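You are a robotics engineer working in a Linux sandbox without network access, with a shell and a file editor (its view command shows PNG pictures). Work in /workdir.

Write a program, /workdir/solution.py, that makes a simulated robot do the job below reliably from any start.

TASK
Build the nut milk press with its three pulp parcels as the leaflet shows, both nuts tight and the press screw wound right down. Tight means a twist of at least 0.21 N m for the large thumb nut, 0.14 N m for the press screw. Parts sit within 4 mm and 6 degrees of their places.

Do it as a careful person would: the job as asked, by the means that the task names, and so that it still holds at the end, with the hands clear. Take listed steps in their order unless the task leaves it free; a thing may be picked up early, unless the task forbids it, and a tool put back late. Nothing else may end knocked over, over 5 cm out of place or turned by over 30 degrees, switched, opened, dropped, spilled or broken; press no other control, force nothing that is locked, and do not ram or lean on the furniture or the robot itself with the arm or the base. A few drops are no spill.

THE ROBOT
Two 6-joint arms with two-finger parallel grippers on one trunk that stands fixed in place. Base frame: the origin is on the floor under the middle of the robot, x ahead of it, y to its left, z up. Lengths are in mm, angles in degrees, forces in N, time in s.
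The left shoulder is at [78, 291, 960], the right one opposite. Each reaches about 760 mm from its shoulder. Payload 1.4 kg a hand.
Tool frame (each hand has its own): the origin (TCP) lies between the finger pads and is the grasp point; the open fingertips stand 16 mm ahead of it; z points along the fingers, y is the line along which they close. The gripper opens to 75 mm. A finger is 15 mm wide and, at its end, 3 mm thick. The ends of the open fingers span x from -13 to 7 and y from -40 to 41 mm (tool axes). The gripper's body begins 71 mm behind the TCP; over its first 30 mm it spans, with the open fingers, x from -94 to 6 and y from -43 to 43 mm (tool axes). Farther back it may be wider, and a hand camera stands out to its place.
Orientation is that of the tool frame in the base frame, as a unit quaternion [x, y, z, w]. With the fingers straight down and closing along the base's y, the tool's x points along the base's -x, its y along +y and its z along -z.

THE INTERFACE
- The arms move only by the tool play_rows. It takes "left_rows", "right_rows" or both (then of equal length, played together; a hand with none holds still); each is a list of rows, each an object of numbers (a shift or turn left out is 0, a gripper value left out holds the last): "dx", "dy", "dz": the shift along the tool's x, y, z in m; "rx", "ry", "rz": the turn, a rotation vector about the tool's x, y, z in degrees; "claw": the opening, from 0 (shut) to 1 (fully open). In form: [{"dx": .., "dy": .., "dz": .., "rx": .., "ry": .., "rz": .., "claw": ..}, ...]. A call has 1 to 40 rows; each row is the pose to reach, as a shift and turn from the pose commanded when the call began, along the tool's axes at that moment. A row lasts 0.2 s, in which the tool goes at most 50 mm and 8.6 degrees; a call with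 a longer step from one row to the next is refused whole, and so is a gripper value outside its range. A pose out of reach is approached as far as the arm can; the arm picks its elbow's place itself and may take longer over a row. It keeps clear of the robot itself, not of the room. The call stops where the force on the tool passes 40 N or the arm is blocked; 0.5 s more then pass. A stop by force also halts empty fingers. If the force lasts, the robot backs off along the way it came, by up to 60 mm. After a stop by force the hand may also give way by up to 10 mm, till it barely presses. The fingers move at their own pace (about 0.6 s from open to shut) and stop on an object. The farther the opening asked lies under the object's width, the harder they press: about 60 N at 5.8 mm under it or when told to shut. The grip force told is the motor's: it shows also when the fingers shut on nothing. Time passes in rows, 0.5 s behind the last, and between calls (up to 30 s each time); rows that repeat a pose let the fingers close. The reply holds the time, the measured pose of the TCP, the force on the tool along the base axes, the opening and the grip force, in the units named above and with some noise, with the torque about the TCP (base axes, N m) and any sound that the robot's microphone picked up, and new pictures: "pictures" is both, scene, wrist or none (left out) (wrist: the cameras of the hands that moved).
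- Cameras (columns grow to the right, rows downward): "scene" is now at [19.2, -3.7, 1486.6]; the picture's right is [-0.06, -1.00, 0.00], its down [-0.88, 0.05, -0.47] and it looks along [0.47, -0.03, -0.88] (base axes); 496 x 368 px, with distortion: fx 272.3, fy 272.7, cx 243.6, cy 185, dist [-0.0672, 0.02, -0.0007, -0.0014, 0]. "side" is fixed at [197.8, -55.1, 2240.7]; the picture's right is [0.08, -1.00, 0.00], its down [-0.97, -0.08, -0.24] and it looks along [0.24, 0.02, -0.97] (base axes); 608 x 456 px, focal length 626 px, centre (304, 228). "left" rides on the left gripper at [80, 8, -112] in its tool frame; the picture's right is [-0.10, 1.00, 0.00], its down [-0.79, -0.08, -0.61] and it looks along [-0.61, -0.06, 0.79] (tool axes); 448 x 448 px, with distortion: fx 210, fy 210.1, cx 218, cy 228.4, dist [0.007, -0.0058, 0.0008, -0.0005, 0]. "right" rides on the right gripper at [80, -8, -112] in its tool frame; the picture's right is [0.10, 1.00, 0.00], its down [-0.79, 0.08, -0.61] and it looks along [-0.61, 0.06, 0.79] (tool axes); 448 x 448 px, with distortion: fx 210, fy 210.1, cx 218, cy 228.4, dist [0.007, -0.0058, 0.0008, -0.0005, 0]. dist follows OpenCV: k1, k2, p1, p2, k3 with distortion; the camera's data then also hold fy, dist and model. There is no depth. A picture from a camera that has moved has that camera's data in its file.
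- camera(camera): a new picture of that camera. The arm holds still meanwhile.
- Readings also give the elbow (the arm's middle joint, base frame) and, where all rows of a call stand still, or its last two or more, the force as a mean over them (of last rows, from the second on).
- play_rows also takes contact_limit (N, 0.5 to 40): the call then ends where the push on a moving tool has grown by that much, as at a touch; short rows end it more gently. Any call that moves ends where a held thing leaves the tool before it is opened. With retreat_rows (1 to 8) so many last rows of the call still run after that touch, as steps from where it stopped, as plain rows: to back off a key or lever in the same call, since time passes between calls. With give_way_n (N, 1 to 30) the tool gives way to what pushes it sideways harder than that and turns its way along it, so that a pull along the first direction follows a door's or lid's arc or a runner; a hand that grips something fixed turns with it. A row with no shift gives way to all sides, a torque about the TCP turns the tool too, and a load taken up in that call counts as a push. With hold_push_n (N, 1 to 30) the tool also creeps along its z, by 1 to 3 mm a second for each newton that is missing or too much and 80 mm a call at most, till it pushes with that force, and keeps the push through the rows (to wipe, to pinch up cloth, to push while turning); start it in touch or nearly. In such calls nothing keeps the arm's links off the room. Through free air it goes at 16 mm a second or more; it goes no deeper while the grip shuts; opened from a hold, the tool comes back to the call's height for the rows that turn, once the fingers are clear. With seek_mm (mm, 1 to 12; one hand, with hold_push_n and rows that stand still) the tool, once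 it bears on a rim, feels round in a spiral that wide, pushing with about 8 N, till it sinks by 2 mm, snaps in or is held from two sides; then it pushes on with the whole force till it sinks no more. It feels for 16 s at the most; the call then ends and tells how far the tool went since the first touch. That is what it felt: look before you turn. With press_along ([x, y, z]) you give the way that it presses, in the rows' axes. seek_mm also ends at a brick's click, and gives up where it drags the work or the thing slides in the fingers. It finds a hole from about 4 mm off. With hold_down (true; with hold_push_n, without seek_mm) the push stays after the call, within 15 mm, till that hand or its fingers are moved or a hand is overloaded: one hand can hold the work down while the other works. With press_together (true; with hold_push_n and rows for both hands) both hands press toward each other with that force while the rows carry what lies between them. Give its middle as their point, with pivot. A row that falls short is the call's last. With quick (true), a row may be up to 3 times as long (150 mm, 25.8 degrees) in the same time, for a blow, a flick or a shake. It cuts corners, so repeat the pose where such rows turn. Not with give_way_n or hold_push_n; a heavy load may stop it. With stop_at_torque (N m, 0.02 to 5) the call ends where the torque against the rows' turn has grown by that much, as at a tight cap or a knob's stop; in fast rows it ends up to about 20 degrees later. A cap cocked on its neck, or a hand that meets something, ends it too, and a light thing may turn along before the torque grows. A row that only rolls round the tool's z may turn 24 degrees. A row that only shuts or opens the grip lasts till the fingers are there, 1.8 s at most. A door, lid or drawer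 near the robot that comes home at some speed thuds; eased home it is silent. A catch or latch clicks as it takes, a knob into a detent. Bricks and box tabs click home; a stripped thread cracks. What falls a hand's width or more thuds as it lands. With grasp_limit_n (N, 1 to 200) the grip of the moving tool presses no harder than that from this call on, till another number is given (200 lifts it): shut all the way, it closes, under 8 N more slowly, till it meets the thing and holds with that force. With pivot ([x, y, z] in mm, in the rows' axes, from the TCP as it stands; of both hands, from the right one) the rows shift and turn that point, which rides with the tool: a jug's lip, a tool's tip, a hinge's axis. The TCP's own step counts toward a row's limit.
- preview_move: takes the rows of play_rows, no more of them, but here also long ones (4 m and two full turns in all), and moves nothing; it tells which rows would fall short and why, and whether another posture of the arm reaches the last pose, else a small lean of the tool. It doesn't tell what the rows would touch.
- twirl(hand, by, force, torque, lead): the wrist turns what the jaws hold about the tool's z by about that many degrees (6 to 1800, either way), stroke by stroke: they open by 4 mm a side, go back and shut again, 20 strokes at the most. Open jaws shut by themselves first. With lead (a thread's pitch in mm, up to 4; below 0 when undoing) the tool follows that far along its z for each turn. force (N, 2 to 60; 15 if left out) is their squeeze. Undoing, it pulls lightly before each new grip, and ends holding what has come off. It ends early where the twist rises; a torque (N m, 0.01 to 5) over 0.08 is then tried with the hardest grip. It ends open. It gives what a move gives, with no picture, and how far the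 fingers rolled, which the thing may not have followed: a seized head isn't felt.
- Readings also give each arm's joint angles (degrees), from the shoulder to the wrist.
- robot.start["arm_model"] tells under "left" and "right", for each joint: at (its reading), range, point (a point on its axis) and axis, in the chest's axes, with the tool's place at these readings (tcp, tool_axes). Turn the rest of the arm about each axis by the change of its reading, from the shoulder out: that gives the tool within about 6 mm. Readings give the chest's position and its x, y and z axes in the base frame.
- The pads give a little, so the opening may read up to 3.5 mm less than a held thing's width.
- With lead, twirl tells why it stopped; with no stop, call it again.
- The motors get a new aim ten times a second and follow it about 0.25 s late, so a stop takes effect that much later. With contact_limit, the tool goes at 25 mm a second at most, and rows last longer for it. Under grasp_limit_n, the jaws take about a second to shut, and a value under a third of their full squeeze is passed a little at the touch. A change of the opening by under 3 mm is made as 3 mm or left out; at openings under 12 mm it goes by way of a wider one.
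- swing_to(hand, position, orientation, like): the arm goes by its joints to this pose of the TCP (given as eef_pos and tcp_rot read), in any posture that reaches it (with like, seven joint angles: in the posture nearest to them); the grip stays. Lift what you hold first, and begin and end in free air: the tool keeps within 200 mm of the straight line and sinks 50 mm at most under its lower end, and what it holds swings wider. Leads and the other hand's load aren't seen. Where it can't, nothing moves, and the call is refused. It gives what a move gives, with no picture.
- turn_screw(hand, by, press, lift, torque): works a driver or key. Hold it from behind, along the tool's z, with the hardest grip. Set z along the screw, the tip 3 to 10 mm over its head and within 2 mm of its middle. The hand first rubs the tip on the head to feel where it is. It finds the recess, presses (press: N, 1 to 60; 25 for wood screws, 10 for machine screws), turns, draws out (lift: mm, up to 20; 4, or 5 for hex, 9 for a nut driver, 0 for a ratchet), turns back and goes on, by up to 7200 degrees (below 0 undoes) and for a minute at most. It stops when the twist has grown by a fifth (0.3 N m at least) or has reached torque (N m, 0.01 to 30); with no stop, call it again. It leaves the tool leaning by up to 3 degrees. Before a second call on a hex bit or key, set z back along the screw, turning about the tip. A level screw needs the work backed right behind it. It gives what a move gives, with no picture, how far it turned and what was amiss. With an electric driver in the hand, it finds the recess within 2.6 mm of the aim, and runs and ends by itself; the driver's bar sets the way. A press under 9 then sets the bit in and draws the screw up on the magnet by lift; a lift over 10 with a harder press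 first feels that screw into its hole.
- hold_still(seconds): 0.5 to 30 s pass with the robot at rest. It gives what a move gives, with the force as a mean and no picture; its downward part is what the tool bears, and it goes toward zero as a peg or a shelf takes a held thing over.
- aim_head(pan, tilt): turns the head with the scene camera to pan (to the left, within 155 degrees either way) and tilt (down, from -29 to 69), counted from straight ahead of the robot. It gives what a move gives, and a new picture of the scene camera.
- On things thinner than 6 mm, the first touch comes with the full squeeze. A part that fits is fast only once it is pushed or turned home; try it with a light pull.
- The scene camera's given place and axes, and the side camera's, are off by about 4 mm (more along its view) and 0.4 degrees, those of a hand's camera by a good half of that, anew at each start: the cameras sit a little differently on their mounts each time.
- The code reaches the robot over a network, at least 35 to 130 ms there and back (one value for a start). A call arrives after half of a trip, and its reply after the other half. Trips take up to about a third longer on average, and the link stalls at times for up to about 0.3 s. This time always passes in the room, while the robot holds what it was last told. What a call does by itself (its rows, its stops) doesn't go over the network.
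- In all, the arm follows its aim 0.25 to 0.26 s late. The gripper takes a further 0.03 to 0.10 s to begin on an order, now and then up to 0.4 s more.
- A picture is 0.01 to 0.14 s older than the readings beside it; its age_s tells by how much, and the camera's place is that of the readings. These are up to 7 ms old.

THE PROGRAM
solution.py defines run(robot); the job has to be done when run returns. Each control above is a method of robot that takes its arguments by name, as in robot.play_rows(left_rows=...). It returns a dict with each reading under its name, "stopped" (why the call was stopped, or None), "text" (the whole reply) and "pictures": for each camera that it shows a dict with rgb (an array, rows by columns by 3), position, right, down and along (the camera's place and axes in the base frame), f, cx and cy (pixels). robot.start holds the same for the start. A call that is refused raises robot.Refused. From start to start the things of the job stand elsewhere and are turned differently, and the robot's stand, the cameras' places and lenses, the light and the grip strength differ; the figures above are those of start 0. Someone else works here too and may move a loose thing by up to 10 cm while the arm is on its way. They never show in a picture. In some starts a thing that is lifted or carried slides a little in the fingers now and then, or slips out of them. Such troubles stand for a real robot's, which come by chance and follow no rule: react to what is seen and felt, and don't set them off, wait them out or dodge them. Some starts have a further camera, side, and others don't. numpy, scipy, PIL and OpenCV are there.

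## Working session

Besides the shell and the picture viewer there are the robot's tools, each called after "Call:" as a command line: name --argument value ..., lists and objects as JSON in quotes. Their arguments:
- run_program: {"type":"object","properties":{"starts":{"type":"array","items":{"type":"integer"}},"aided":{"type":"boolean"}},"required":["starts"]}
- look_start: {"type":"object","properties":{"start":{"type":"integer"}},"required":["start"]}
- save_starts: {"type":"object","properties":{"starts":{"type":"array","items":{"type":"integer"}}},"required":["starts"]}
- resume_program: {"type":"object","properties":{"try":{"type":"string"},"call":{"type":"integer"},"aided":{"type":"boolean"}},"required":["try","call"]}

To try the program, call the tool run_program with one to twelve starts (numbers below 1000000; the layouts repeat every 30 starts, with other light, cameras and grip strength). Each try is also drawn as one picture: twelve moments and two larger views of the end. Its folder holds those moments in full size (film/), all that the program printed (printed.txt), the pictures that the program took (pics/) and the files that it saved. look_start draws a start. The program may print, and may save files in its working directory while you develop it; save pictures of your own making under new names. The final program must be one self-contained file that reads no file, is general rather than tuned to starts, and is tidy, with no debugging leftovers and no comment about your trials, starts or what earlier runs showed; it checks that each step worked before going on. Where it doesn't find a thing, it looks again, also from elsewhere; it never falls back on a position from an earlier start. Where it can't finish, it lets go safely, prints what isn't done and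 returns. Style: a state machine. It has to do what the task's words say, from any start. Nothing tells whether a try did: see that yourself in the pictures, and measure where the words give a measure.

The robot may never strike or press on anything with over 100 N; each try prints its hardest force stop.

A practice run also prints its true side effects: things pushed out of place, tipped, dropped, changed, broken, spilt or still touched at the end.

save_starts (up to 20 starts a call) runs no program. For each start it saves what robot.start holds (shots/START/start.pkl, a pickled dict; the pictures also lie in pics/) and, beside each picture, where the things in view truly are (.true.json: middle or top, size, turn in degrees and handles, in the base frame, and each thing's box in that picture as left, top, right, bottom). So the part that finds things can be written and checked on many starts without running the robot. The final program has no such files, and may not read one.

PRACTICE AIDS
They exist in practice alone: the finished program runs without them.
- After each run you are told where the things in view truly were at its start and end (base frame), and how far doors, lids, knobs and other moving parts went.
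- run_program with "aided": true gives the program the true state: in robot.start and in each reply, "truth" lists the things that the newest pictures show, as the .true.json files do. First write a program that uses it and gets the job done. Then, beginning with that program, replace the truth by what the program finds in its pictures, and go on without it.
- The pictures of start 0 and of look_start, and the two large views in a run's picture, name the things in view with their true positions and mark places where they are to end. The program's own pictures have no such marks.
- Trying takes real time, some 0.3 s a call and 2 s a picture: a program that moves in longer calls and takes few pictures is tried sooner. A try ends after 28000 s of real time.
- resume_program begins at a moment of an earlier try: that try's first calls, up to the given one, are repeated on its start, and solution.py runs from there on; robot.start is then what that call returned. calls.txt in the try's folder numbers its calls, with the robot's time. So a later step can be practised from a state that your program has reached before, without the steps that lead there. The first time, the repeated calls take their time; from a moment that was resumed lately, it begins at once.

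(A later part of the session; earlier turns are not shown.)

View /workdir/w/a.png

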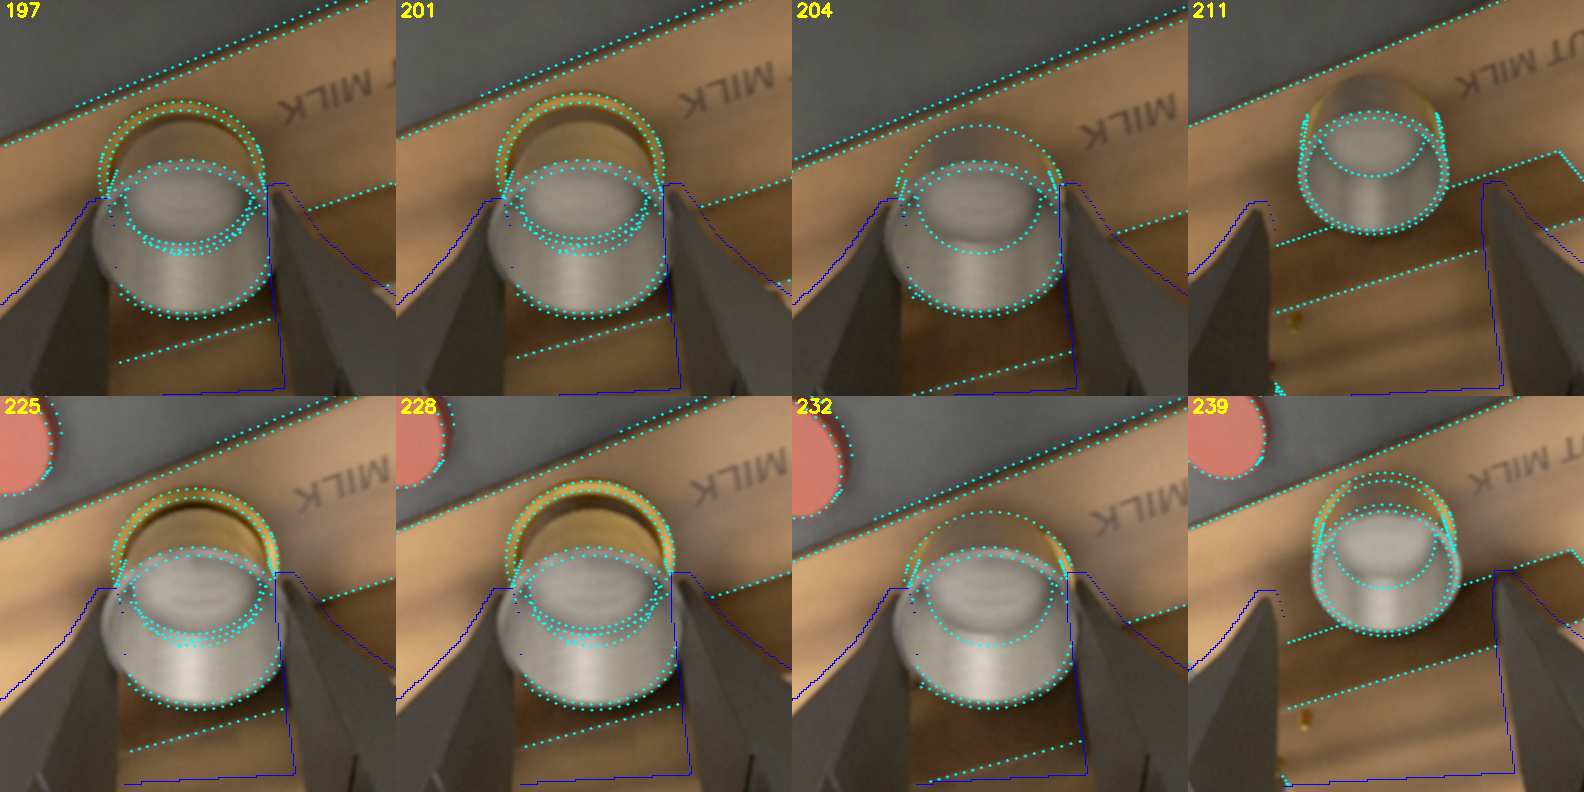

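```bash
cd /workdir; wc -l src/*.py; cat src/h_skills.py
```

```text
   100 src/a_geometry.py
    69 src/b_kinematics.py
   212 src/c_shapes.py
   150 src/d_view.py
   139 src/d_wfind.py
   206 src/e_world.py
   251 src/f_arm.py
   233 src/g_plan.py
   330 src/h_skills.py
   237 src/i_haul.py
   340 src/j_job.py
  2267 total


# ------------------------------------------------------------------ looking, picking and placing

HOVER = 40.0
SURVEY = [(230, -8, 985, 0, 0), (440, -30, 1030, 22, 0), (260, -40, 985, 0, 20),
          (440, 0, 1030, 22, -15), (230, 35, 985, 0, -20), (440, 32, 1030, 22, 15)]


def note(*words):
    print(*words, flush=True)


def levelled(T, ground):
    """The pose T laid flat on the level surface that passes through the pose ground."""
    local = inv(ground) @ T
    return ground @ flat(*local[:2, 3], 0, yaw_of(local))


def about(arm, T, roll):
    """The upright pose at T's place that is turned clockwise by roll from the arm's heading."""
    return flat(*T[:3, 3], bearing(T[:3, 3] - arm.root) - roll)


class Hands:
    """What the two arms can do with the things in the world."""

    def __init__(self, robot):
        self.robot, self.world = robot, World()
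        self.left, self.right = self.arms = [Arm(robot, self.world, name) for name in ('left', 'right')]
        self.left.both = self.right.both = self.arms
        self.drag = 10.0               # the force that it takes to slide the base

    def park(self, arm):
        rest = inverse(arm.root, arm.station(230, 75, 1030, 10))
        if np.abs(arm.q - rest).max() > 6:
            arm.follow(arm.pace(route(arm, Obstacles(self.world), rest, 75)), 75, free=True)

    def travel(self, arm, T, opening=None):
        goal = arm.solve(T)
        if goal is None:
            raise Trouble(f'out of the {arm.name} arm\'s reach')
        self.park(self.right if arm is self.left else self.left)
        corners = route(arm, Obstacles(self.world), goal, max(arm.opening, opening or 0))
        arm.follow(arm.pace(corners), opening, free=True)

    def back_off(self, arm):
        """Takes the hand up until it is clear, drawing it in where the arm is too short for that."""
        obstacles = Obstacles(self.world)
        for _ in range(10):
            if obstacles.allow(arm, arm.q, arm.opening, ROOMY, arm.held):
                break
            arm.follow(arm.line(arm.reachable(raised(arm.pose, 24)), 0.3))

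    def overview(self, pan=12, also=()):
        """Checks with the head's camera where the loose things lie, and looks for those that are missing."""
        for arm in self.arms:
            self.park(arm)
        view = View(self.robot.aim_head(pan=pan, tilt=55)['pictures']['scene'])
        unsure = [thing for thing in self.world.known if not thing.fitted and thing.kind not in ('base', 'holder')] + list(also)
        for thing in unsure:
            thing.lost = True
        self.world.search(view, head=True)
        for thing in unsure:
            thing.lost &= not self.world.vacant(thing.kind, thing.T)

    def scan(self, arm, turn=0):
        """Looks over the arm's side of the table; this also calibrates the arm."""
        views, obstacles = [], Obstacles(self.world)
        for reach, heading, height, tilt, roll in SURVEY:
            q = inverse(arm.root, arm.station(reach, heading + turn, height, tilt, roll))
            if obstacles.allow(arm, q, 75, ROOMY):
                self.travel(arm, arm.true_pose(q), 75)
                views.append(arm.view())
        if not arm.calibrated:
            arm.find_mount(views)
        for view in views:
            self.world.search(arm.take_in(view))

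    def confirm(self, arm, thing):
        """Makes sure from close by that the thing is where it is believed to be."""
        self.world.doubt([thing], LYING * [1.5, 1.5, 1, 1, 1, 1.0 * bool(thing.shape.period)])
        view = arm.look()
        before, quality = thing.T, thing.quality or 0
        thing.lost = True
        self.world.search(view)
        trace('   confirm', thing.kind, quality, thing.lost, gap(before, thing.T)[0])
        if thing.lost and quality > 0.66:
            thing.lost = False
        if thing.lost or gap(before, thing.T)[0] > 15:
            raise Trouble(f'the {thing.kind} has been moved')
        if thing.T is not before:
            arm.look()

    def pick(self, arm, thing, grasp, start):
        thing.T = start
        self.travel(arm, raised(start @ grasp.T, HOVER), grasp.opening)
        if thing.fitted:
            self.examine(arm, thing)
        else:
            self.world.put(thing, start, LYING * 1.5)
            self.confirm(arm, thing)
        target = thing.T @ grasp.T
        above = raised(target, grasp.hold.high - grasp.hold.low + 6)
        arm.follow(arm.line(above), free=True)
        arm.trim(above, 2.5)
        arm.follow(arm.line(target, 0.15))
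        arm.trim(target, 1.5)
        trace('   at grasp', untwist(inv(target) @ arm.pose))
        arm.relax()
        arm.grip(0, grasp_limit_n=PARTS[thing.kind].squeeze)
        trace('   closed', arm.opening, arm.squeeze)
        if abs(arm.opening - grasp.hold.width + 1) > 5:
            arm.grip(grasp.opening)
            raise Trouble(f'the jaws missed the {thing.kind}')
        T = inv(arm.pose) @ thing.T
        T = twist(np.r_[0, 0, 0, -untwist(T @ grasp.T)[3:] * (1, 0, bool(thing.shape.period))]) @ T
        T[1, 3] -= apply(T, np.array([grasp.hold.x, grasp.hold.y, (grasp.hold.low + grasp.hold.high) / 2]))[1]
        self.world.put(thing, T, [1.0, 1.0, 0.8, 1, 1, 1], arm)
        arm.held, arm.grasp = thing, grasp
        arm.follow(arm.line(arm.reachable(raised(arm.pose, HOVER))))
        if thing.fitted:
            thing.fitted = False
            self.back_off(arm)
        self.inspect(arm)
        trace('   lifted', thing.quality, untwist(inv(T) @ thing.T), 'z', thing.place[2, 3] - TABLE)

    def inspect(self, arm, view=None):
        """Sees how the held thing lies in the fingers; it may have slid there."""
        thing = arm.held
        if view is None:
            arm.relax()
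            view = arm.view()
        for slide in (0.5, 3, 7):
            self.world.doubt([thing], np.array([1, 0.2, 1, 0.3, 1.2, 0.3]) * slide, np.eye(4))
            arm.take_in(view)
            if (thing.quality or 0) > 0.66:
                break
            trace('     poor', thing.quality)

    def sight_press(self, arm, shift):
        """Takes a picture over the press, which may have been shifted by some millimetres, and finds it in that."""
        base, held = self.world.base, arm.held
        arm.relax()
        view = arm.view()
        if held:
            self.world.doubt([held], np.array([1, 0.2, 1, 0.3, 1.2, 0.3]) * 0.5, np.eye(4))
        for doubt in (shift, 6, 15):
            self.world.doubt(self.world.press, LYING * [doubt, doubt, 1, 1, 1, doubt / 4])
            arm.take_in(view)
            if (base.quality or 0) > 0.7:
                break
            trace('     poor base', base.quality)
        if (base.quality or 0) < 0.55:
            raise Trouble('the base is not where it was')
        if held and (held.quality or 0) < 0.66:
            self.inspect(arm, view)
        return view

    def examine(self, arm, thing):
        """Sees how a part lies on the press."""
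        view = self.sight_press(arm, 1)
        self.world.refit(view, thing)
        return arm.take_in(view)

    def release(self, arm, rise, ground):
        """Lets the held thing go onto the level surface that passes through the pose ground."""
        thing, grasp = arm.held, arm.grasp
        obstacles = Obstacles(self.world)
        opening = next((w for w in np.arange(grasp.opening, grasp.hold.width + 9, -3) if obstacles.allow(arm, arm.q, w)), grasp.hold.width + 9)
        self.world.put(thing, levelled(thing.place, ground), np.full(6, 1.2))
        arm.held = None
        arm.relax()
        arm.grip(opening)
        arm.follow(arm.line(arm.reachable(raised(arm.pose, 12)), 0.2))
        arm.follow(arm.line(arm.reachable(raised(arm.pose, rise - 12))), grasp.opening)

    def put(self, arm, target):
        """Sets the held thing down on the table."""
        thing = arm.held

        def over(height):
            return arm.reachable(raised(target @ inv(thing.T), height))

        self.travel(arm, over(HOVER))
        self.inspect(arm)
        arm.follow(arm.line(over(6)), free=True)
        arm.follow(arm.line(over(-6), 0.15))
        trace('   put', untwist(inv(target) @ thing.place))
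        self.release(arm, HOVER, target)
        arm.look()
        self.world.put(thing, levelled(thing.T, target), LYING * 1.5)

    def correction(self, arm, target):
        """Turns of the shoulder and the wrist that would bring the held thing's origin and heading to the target."""
        place, oblong = arm.held.place, arm.held.shape.period >= 180
        _, points, axes = chain(arm.root, arm.q)
        J = np.vstack([np.radians(np.cross(axes, place[:3, 3] - points)).T, axes[:, 2]])
        miss = np.r_[target[:3, 3] - place[:3, 3], wrap(yaw_of(target) - yaw_of(place))]
        joints = [1, 3, 4, 5] if oblong else [1, 3, 4]
        change = np.zeros(6)
        change[joints] = np.linalg.solve(J[:len(joints), joints], miss[:len(joints)])
        wrist = J[:, 3:] @ change[3:]
        return change, np.hypot(*wrist[:2]) + abs(np.radians(wrist[3])) * arm.held.shape.size[0] / 2 * oblong

    def align(self, arm, target, tolerance):
        """Trims the wrist until lowering the shoulder alone would land the held thing on the target."""
        misses = []
        for _ in range(8):
            change, miss = self.correction(arm, target)
            misses.append(miss)
            if miss < tolerance:
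                break
            arm.pulse(change * (0, 0, 0, 1, 1, 1))
        trace('     align', np.array(misses))

    def land(self, arm, target, tolerance, depth):
        """Lowers the held thing through the pose that target() gives and on by depth; tells how far it got."""
        thing = arm.held
        arm.follow(arm.line(raised(target() @ inv(thing.T), 5), 0.25), free=True)
        for _ in range(2):
            self.sight_press(arm, 0.5)
            trace('   hover', thing.quality, self.world.base.quality, untwist(inv(target()) @ thing.place))
            self.align(arm, target(), tolerance)
        change = self.correction(arm, raised(target(), -depth))[0] * (0, 1, 0, 0, 0, 0)
        arm.follow([arm.q + change * share for share in (0.1, 0.25, 0.45, 0.7, 1)])
        heights = apply(inv(target()) @ thing.place, thing.shape.corners * (1, 1, 0))[:, 2]
        trace('   lowered', untwist(inv(target()) @ thing.place), 'proud', heights.max())
        return min(-heights.mean(), 3 - heights.max())

    def thread(self, arm, seat, lip, room, tolerance):
        """Gets the held thing past an edge lip above the pose seat(), with room to sink in; aims a little aside when it catches."""
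        for attempt in range(9):
            aside = rot('z', 137 * attempt)[:, 0] * 0.45 * np.sqrt(max(0, attempt - 1)) + (0, 0, lip)
            if self.land(arm, lambda: shifted(seat(), aside), tolerance, min(room, 8) + 3) > min(room / 2, 3.5):
                return
        raise Trouble(f'the {arm.held.kind} does not go in')

    def roll_of(self, arm, thing):
        """How far the hand that is round a threaded part is turned clockwise from the arm's heading."""
        return wrap(bearing(thing.T[:3, 3] - arm.root) - yaw_of(arm.pose @ inv(GRASPS[thing.kind][0].T)))

    def turn(self, arm, thing, end, sink=0.0, speed=1.0, **options):
        """Rolls the hand round a threaded part's axis up to the angle end; tells whether a rising twist stopped it."""
        start = self.roll_of(arm, thing)
        poses = [about(arm, raised(thing.T, -sink * share), start + (end - start) * share) @ GRASPS[thing.kind][0].T
                 for share in np.linspace(0, 1, int(abs(end - start) / 10) + 2)]
        goals = [arm.solve(arm.reachable(T)) for T in poses]
        if any(q is None for q in goals):
            raise Trouble(f'the {arm.name} arm can\'t turn the {thing.kind} there')
        try:
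            arm.follow(arm.pace([arm.q] + goals, speed), **options)
        except Trouble:
            if 'torque' not in (arm.reply['stopped'] or ''):
                raise
        trace('     turned', start, self.roll_of(arm, thing), bool(arm.reply['stopped']), 'lag', arm.aim - arm.q, arm.reply['left_force'], arm.reply['left_wrist_torque'], arm.opening, arm.squeeze)
        return bool(arm.reply['stopped'])

    def pull(self, steps, tolerated):
        """Takes the base by a post and draws it on, planning anew as it goes, for as long as that post serves."""
        arm, base, post = self.left, self.world.base, steps[0][0]
        height, tilt = choose_post_grip(self.world, arm, post, first_leg(steps))

        def grip():
            return post_grip(arm, post_at(base.T, post), height, tilt)

        def standoff(T):
            back = -rot('z', bearing(T[:3, 3] - arm.root))[:, 0]
            poses = [shifted(T, back * far + (0, 0, up)) for far, up in ((50, 10), (25, 60), (0, 115))]
            return next((U for U in poses if arm.solve(U, 1) is not None), poses[-1])

        self.travel(arm, standoff(grip()), 56)
        self.world.doubt(self.world.press, LYING * [2, 2, 1, 1, 1, 1])
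        arm.look()
        if (base.quality or 0) < 0.4:
            raise Trouble('the base is not where it was')
        arm.follow(arm.line(shifted(grip(), grip()[:3, 2] * (4, 4, 0)), 0.3), free=True)
        arm.relax()
        arm.grip(0, grasp_limit_n=45)
        trace('   post', post, height, tilt, base.quality, arm.opening)
        for _ in range(20 * (8 < arm.opening < 18)):
            shifts = [post_at(T, post) - post_at(base.T, post) for T in first_leg(steps)]
            if not self.tug(post, [shift for shift in shifts if abs(shift) < 56][-1:] or shifts[:1], height, tilt):
                break
            site = Site(self.world, arm)
            steps = site.clear_part(site.plan(post), tolerated)
            if not steps or steps[0][0] != post:
                break
        arm.grip(56)
        arm.follow(arm.line(standoff(arm.pose)))
        self.overview(also=[] if (base.quality or 0) > 0.5 else [base])

    def tug(self, post, shifts, height, tilt):
        """Draws the held post a short way, leaning into the base's friction; tells whether the grip is still good."""
        arm, base, shift = self.left, self.world.base, shifts[0]
        start, way = planar(arm.pose)[0], shift / abs(shift)
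        goals = [arm.solve(post_grip(arm, start + shift * share, height, tilt)) for share in (0, 0.1, 0.3, 0.5, 0.7, 0.9, 1, 1)]
        if any(q is None for q in goals) or not Obstacles(self.world, self.world.press).allow(arm, goals[-1], 14):
            return False
        force = np.array([way.real, way.imag, 0]) * self.drag
        arm.send([aim + arm.push(force, q) for aim, q in zip(arm.lead(goals)[0], goals)])
        tipped = arm.pose[2, 3] - TABLE - height
        arm.relax(rows=2)
        arm.relax()
        before = post_at(base.T, post)
        guess = dragged(base.T, POSTS[post], planar(arm.pose)[0] - start)[-1]
        self.world.move(base, guess, 5)
        arm.look()
        moved, slip = (post_at(base.T, post) - before) / way, post_at(base.T, post) - planar(arm.pose)[0]
        trace('     tug', self.drag, np.round(shift), np.round(moved), 'up', tipped, 'slip', np.round(slip), base.quality, untwist(inv(guess) @ base.T)[[0, 1, 5]], base.T[:2, 3], yaw_of(base.T))
        self.drag = np.clip(self.drag + np.clip(0.12 * (abs(shift) - moved.real), -3, 3), 2, 16)
        outward = (slip * np.exp(-1j * np.radians(bearing(arm.pose[:2, 2])))).real
        return tipped < 12 and outward < 7 and abs(slip) < 16 and (base.quality or 0) > 0.4

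    def draw_in(self, thing, arm, hook, shift):
        """Lays the shut fingers behind a far part and draws it along the table."""
        local = inv(thing.T) @ hook
        self.travel(arm, raised(hook, 30), 75)
        self.confirm(arm, thing)
        hook = thing.T @ local
        arm.grip(0, grasp_limit_n=20)
        arm.follow(arm.line(hook, 0.2))
        goals = [arm.q] + arm.line(shifted(hook, shift), 0.2)
        force = shift / np.linalg.norm(shift) * 1.5 - (0, 0, 3)
        arm.send([arm.balance(q) + arm.push(force, q) for q in goals[:1] + goals + goals[-1:]])
        trace('   drawn', shift, arm.pose[:3, 3] - hook[:3, 3])
        arm.relax()
        arm.follow(arm.line(arm.reachable(raised(arm.pose, 35))))
        thing.lost = True
        self.overview()
```

```bash
cd /workdir; cat src/j_job.py
```

```text
# ------------------------------------------------------------------ the job

class Step:
    """A step of the leaflet: the part, its seat on the base, and the edges (height, tolerance) it has to pass."""

    def __init__(self, kind, x, y, z, edges, lean=0.0, beyond=0.0, thread=0.0, torque=0.0):
        self.kind, self.seat = kind, flat(x, y, z)
        self.lean, self.beyond = lean, beyond      # it goes in near edge first, aimed so far beyond its seat
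        self.thread, self.torque = thread, torque  # it is wound down by so much, and tightened with this twist
        self.edges = [(height - z, tolerance) for height, tolerance in edges]
        self.rise = self.edges[0][0] + 18
        self.thing = None

    def seats(self, arm, base):
        """The poses in which the part may be let go."""
        if self.thread:
            return [about(arm, base @ self.seat, -STROKE / 2)]
        away = np.sign(base[0, 1])
        edge = flat(0, -away * SHAPES[self.kind].size[1] / 2)
        T = base @ self.seat @ flat(0, away * self.beyond) @ edge @ pose(rot('x', away * self.lean), 0) @ inv(edge)
        return [T] if self.kind == 'pan' else turns(self.kind, T)


STROKE = 180.0
OVER_POSTS = [(STUD_Z, 1.2), (SHOULDER_Z, 0.4)]
ON_STUDS = [(STUD_Z, 0.4)]


def leaflet():
    return [Step('cup', 0, RING_Y, 14, [(19.4, 0.5)], lean=6, beyond=1.5),
            Step('sieve', 0, RING_Y, 38, [(50, 0.5)]),
            Step('pan', 0, POST_Y + 0.5, 68, [(77, 0.6)]),
            Step('short rack', 0, POST_Y, 72, [(77, 0.6)], lean=10),
            Step('parcel', 0, POST_Y, 82, [(83, 0.6)], lean=10),
            Step('rack', 0, POST_Y, 98, OVER_POSTS),
            Step('parcel', 0, POST_Y, 106, [(107, 0.6)]),
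            Step('rack', 0, POST_Y, 122, OVER_POSTS),
            Step('parcel', 0, POST_Y, 130, [(131, 0.6)]),
            Step('board', 0, POST_Y, 146, OVER_POSTS),
            Step('block', 0, POST_Y, 157.5, [(162, 0.5)]),
            Step('bar', 0, POST_Y, 178, ON_STUDS),
            Step('collar', -POST_X, POST_Y, 192, ON_STUDS),
            Step('collar', POST_X, POST_Y, 192, ON_STUDS),
            Step('nut', -POST_X, POST_Y, 200, ON_STUDS, thread=9, torque=0.32),
            Step('nut', POST_X, POST_Y, 200, ON_STUDS, thread=9, torque=0.32),
            Step('screw', 0, POST_Y, 173.5, [(192, 0.4)], thread=14, torque=0.22)]


class Job(Hands):
    """The state machine: each state is a method that returns the next one."""

    def __init__(self, robot):
        super().__init__(robot)
        self.steps, self.done = leaflet(), 0
        self.tries = self.troubles = self.moves = 0
        self.aimed_at = self.haul = None

    @property
    def step(self):
        return self.steps[self.done]

    def seat(self):
        """Where the held part is to go, by the newest sight of the base."""
        return self.world.base.T @ self.aimed_at

    def run(self, state):
        while state:
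            trace(state)
            try:
                state = state()
            except (Trouble, self.robot.Refused) as trouble:
                note('Trouble:', trouble)
                self.troubles += 1
                state = self.recover
            self.tries += 1
            if state and (self.troubles > 7 or self.tries > 80):
                state = self.give_up

    def wake(self):
        for arm in self.arms:
            arm.jump(inverse(arm.root, arm.station(230, arm.q[0] * arm.side, 1030, 10)))
        return self.survey

    def survey(self):
        self.overview()
        self.scan(self.right, 14)
        self.scan(self.left)
        return self.search

    def loose(self, kind):
        return [thing for thing in self.world.known if thing.kind == kind and not thing.fitted]

    def final_grasps(self, step, base, obstacles):
        """The grasps with which the left arm can set the step's part on the base, as {grasp: (cost, seat)}."""
        grasps = [grasp for grasp in GRASPS[step.kind] if grasp.hold.final and (not step.thread or abs(grasp.tilt) < 1)]
        return options(self.left, obstacles, grasps, step.seats(self.left, base), step.rise, snug=True)

    def shift(self, thing, wanted, kept=()):
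        """Moves a part to a free spot, or at least draws it nearer."""
        move = choose_move(self.world, self.arms, thing, wanted, kept)
        if move:
            cost, arm, grasp, start, end = move
            trace('   shift', thing.kind, arm.name, cost, 'tilt', grasp.tilt, grasp.hold.x, grasp.hold.y, thing.place[:2, 3], yaw_of(thing.place), end[:2, 3], yaw_of(end))
            if not thing.arm:
                self.pick(arm, thing, grasp, start)
            self.put(arm, end)
        return bool(move)

    def set_aside(self, things, sweep, base):
        """Moves one of these things off the outlines of the sweep."""
        empty = Obstacles(self.world, self.world.things, [(self.world.base.shape, base)])
        for thing in sorted(things, key=lambda thing: -np.linalg.norm(thing.T[:3, 3] - self.left.root)):
            steps = [step for step in self.steps if step.kind == thing.kind]
            if steps and thing.kind != 'screw' and self.shift(thing, self.final_grasps(steps[-1], base, empty), sweep):
                return True
        return False

    def draw_nearer(self, thing):
        """Drags a part that no hand can take, or first clears the way for that."""
        obstacles = Obstacles(self.world, [thing])
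        if any(options(arm, obstacles, GRASPS[thing.kind], turns(thing.kind, thing.T), HOVER, most=1) for arm in self.arms):
            return False
        drag = choose_drag(self.world, self.arms, thing)
        if drag:
            arm, hook, shift, poses, blocking = drag
            if not self.set_aside(blocking, [thing.shape.footprint(T) for T in poses], self.world.base.T):
                self.draw_in(thing, arm, hook, shift)
        return bool(drag)

    def place_base(self):
        site, base = Site(self.world, self.left), self.world.base
        if not self.haul or any(thing.kind == 'holder' for thing in site.in_the_way(self.haul)):
            self.haul = site.plan()
        steps = self.haul
        trace('   base', base.T[:2, 3], yaw_of(base.T), site.reach, np.abs([post_at(base.T, post) - site.root for post in (0, 1)]))
        if not steps:
            return self.fetch
        things = list(site.in_the_way(steps))
        trace('   plan', ''.join(str(post) for post, _ in steps), steps[-1][1][:2, 3], yaw_of(steps[-1][1]), [thing.kind for thing in things])
        margin = Shape().box(0, 244, 200, 0, 1)
        if not (self.set_aside(things, [margin.footprint(T) for _, T in steps], steps[-1][1]) or any(map(self.draw_nearer, things))):
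            tolerated = next(things[:n] for n in range(len(things) + 1) if site.clear_part(steps, things[:n]))
            self.haul = None
            self.pull(site.clear_part(steps, tolerated), tolerated)
        return self.place_base

    def fetch(self):
        """Gets the next part into the left hand."""
        step, arm, base = self.step, self.left, self.world.base
        misplaced = step.thing and step.thing.fitted
        if misplaced and step.thread:
            return self.wind
        things = [step.thing] if misplaced else self.loose(step.kind)
        if not things:
            return self.search
        finals = self.final_grasps(step, base.T, Obstacles(self.world, things[:bool(misplaced)]))
        if not finals:
            raise Trouble(f'no grasp for setting the {step.kind} in')
        plans = [(cost + finals[grasp][0] - grasp.cost, thing, grasp, start) for thing in things for grasp, (cost, start) in
                 options(arm, Obstacles(self.world, [thing]), finals, turns(step.kind, thing.T), HOVER).items()]
        plan = min(plans, key=lambda plan: plan[0], default=None)
        best = min(cost for cost, _ in finals.values())
        trace('   fetch', step.kind, 'best', best, 'plan', plan and plan[0])
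        if not plan or plan[0] > best + 20 + 20 * self.moves and not misplaced:
            self.moves += 1
            things.sort(key=lambda thing: np.linalg.norm(thing.T[:3, 3] - arm.root))
            if any(self.shift(thing, finals) for thing in things):
                return self.fetch
        if not plan:
            if any(map(self.draw_nearer, things)):
                return self.fetch
            raise Trouble(f'no way to take the {step.kind}')
        _, thing, grasp, start = plan
        trace('   take', 'tilt', grasp.tilt, grasp.hold.x, grasp.hold.y, start[:2, 3], yaw_of(start))
        self.aimed_at = inv(base.T) @ finals[grasp][1]
        self.pick(arm, thing, grasp, start)
        return self.fit

    def fit(self):
        """Sets the held part on the press."""
        step, arm, thing = self.step, self.left, self.left.held
        self.travel(arm, raised(self.seat() @ inv(thing.T), step.rise))
        self.sight_press(arm, 4)
        for lip, tolerance in step.edges:
            self.thread(arm, self.seat, lip, lip - step.thread, tolerance)
        if lip - step.thread > 8:
            arm.follow(arm.line(raised(self.seat() @ inv(thing.T), -5), 0.2))
            trace('   down', untwist(inv(self.seat()) @ thing.place))
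        step.thing = thing
        if step.thread:
            self.centre(thing.place[2, 3] - 1)
            arm.held, thing.fitted = None, True
            return self.wind
        self.sight_press(arm, 0.5)
        trace('   seen', thing.quality, untwist(inv(self.seat()) @ thing.place))
        thing.fitted = True
        self.release(arm, HOVER, self.world.base.T @ step.seat)
        return self.check

    def sight_part(self):
        """Sees how the step's part lies against its seat. If it doesn't show there, it counts as lost."""
        thing = self.step.thing
        view = self.examine(self.left, thing)
        off = inv(self.world.base.T @ self.step.seat) @ thing.T
        trace('   lies', thing.quality, off[:3, 3], tilt_of(off))
        if (thing.quality or 0) < 0.55:
            thing.lost = True
            raise Trouble(f'the {thing.kind} is not seen on the press')
        return view, off

    def centre(self, height):
        """Takes the threaded part to be upright on its axis, at this height."""
        thing = self.step.thing
        self.world.put(thing, flat(*(self.world.base.T @ self.step.seat)[:2, 3], height, yaw_of(thing.place)), (0.5, 0.5, 1.5, 1, 1, 3))

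    def regrip(self, roll, squeeze):
        """Takes the threaded part with the hand turned by roll; tells how far above its seat it is."""
        arm, thing = self.left, self.step.thing
        grasp = GRASPS[thing.kind][0]
        if gap(arm.pose, thing.T @ grasp.T)[0] < 12:
            self.turn(arm, thing, roll, free=True)
        else:
            self.travel(arm, arm.reachable(raised(about(arm, thing.T, roll) @ grasp.T, 24)), grasp.opening + 4)
            self.sight_press(arm, 4)
            arm.follow(arm.line(about(arm, thing.T, roll) @ grasp.T, 0.15), free=True)
        height = self.sight_part()[1][2, 3]
        self.centre(thing.T[2, 3])
        arm.trim(about(arm, thing.T, roll) @ grasp.T, 1.5)
        arm.relax()
        arm.grip(0, grasp_limit_n=squeeze)
        if abs(arm.opening - grasp.hold.width - 1) > 6:
            raise Trouble(f'the jaws missed the {thing.kind}')
        return height

    def let_go(self):
        self.left.relax()
        self.left.grip(GRASPS[self.step.kind][0].opening + 4)

    def wind(self):
        """Gives the threaded part half a turn with a light grip."""
        arm = self.left
        if arm.squeeze < 3:
            self.regrip(-STROKE / 2, 15)
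        stopped = self.turn(arm, self.step.thing, STROKE / 2, 1.5, stop_at_torque=0.15)
        self.let_go()
        return self.tighten if stopped else self.wind

    def tighten(self):
        """Turns slowly on with a hard grip till the twist is reached. A part that binds too high up is turned back."""
        step, arm = self.step, self.left
        if self.regrip(0, 60) > 4.5:
            self.turn(arm, step.thing, -STROKE / 2, -1)
            self.let_go()
            return self.wind
        for end in (40, 80):
            if self.turn(arm, step.thing, end, 0.2, 0.2, stop_at_torque=step.torque):
                self.let_go()
                arm.follow(arm.line(arm.reachable(raised(arm.pose, 30))))
                return self.check
            arm.relax(rows=2)
        self.let_go()
        return self.wind

    def check(self):
        """Goes on if the part that was let go sits in its place; else it is fetched again."""
        step, thing = self.step, self.step.thing
        view, off = self.sight_part()
        size = min(thing.shape.size[0], 32 if thing.kind == 'parcel' else 48)
        if abs(off[2, 3] - 0.7) > max(2.8, 110 / thing.shape.size[0]) or tilt_of(off) > 220 / size:
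            raise Trouble(f'the {thing.kind} does not sit')
        self.world.put(thing, levelled(thing.T, self.world.base.T @ step.seat), (1.5, 1.5, 0.1, 0.1, 0.1, 1.5))
        self.left.take_in(view)
        off = inv(self.world.base.T @ step.seat) @ thing.T
        turn = wrap(yaw_of(off), thing.shape.period) if thing.shape.period >= 180 else 0
        trace('   level', thing.quality, off[:3, 3], turn)
        if np.hypot(*off[:2, 3]) > 3 or abs(turn) > 4:
            raise Trouble(f'the {thing.kind} sits askew')
        return self.advance

    def advance(self):
        note(f'Step {self.done + 1} done: {self.step.kind}')
        self.done += 1
        self.tries = self.troubles = self.moves = 0
        return self.fetch if self.done < len(self.steps) else self.finish

    def finish(self):
        self.back_off(self.left)
        for arm in self.arms:
            self.park(arm)
        note('The press is built.')

    def search(self):
        """Looks for what is missing, with the head and then with the hands' cameras from further places."""
        looks = [lambda: self.overview(), lambda: self.overview(-18), lambda: self.overview(40), lambda: self.scan(self.left, -16),
                 lambda: self.scan(self.right), lambda: self.scan(self.left, 16), lambda: self.scan(self.right, 32)]
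        for look in looks:
            if any(self.world.missing(kind) for kind in LOOKS if kind != 'holder'):
                look()
        trace('   missing', [kind for kind in LOOKS if self.world.missing(kind)])
        if self.world.missing('holder') and not self.world.missing('screw'):
            self.world.add('holder', self.world.of_kind('screw')[0].T, 1)
        for thing in self.world.things:
            thing.lost &= not thing.fitted
        if self.world.missing('base') or not (self.loose(self.step.kind) or self.step.thing and self.step.thing.fitted):
            raise Trouble(f'the {"base" if self.world.missing("base") else self.step.kind} is nowhere to be seen')
        return self.fetch if self.done else self.place_base

    def clear_hands(self):
        """Takes the hands clear and sets down what they still hold."""
        for arm in self.arms:
            thing = arm.held
            arm.relax(rows=2)
            if thing and abs(arm.opening - arm.grasp.hold.width + 1) > 5:
                self.world.put(thing, flat(*thing.place[:2, 3], TABLE, yaw_of(thing.place)), LYING)
                thing.lost, thing.fitted, arm.held = True, False, None
            if not arm.held and (arm.squeeze > 3 or arm.opening < 20):
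                arm.grip(arm.opening + 24)
            self.back_off(arm)
            arm.jump(arm.q)
            if arm.held:
                thing.fitted = False
                self.shift(thing, {})

    def recover(self):
        self.haul = None
        unsure = [base for base in self.world.of_kind('base') if (base.quality or 1) < 0.55]
        self.clear_hands()
        if self.done == len(self.steps):
            return self.finish
        self.overview(also=unsure)
        return self.search if all(arm.calibrated for arm in self.arms) else self.survey

    def give_up(self):
        with suppress(Trouble, self.robot.Refused):
            self.clear_hands()
            for arm in self.arms:
                self.park(arm)
        note('Not done:', ', '.join(step.kind for step in self.steps[self.done:]) or 'taking the hands back')
```

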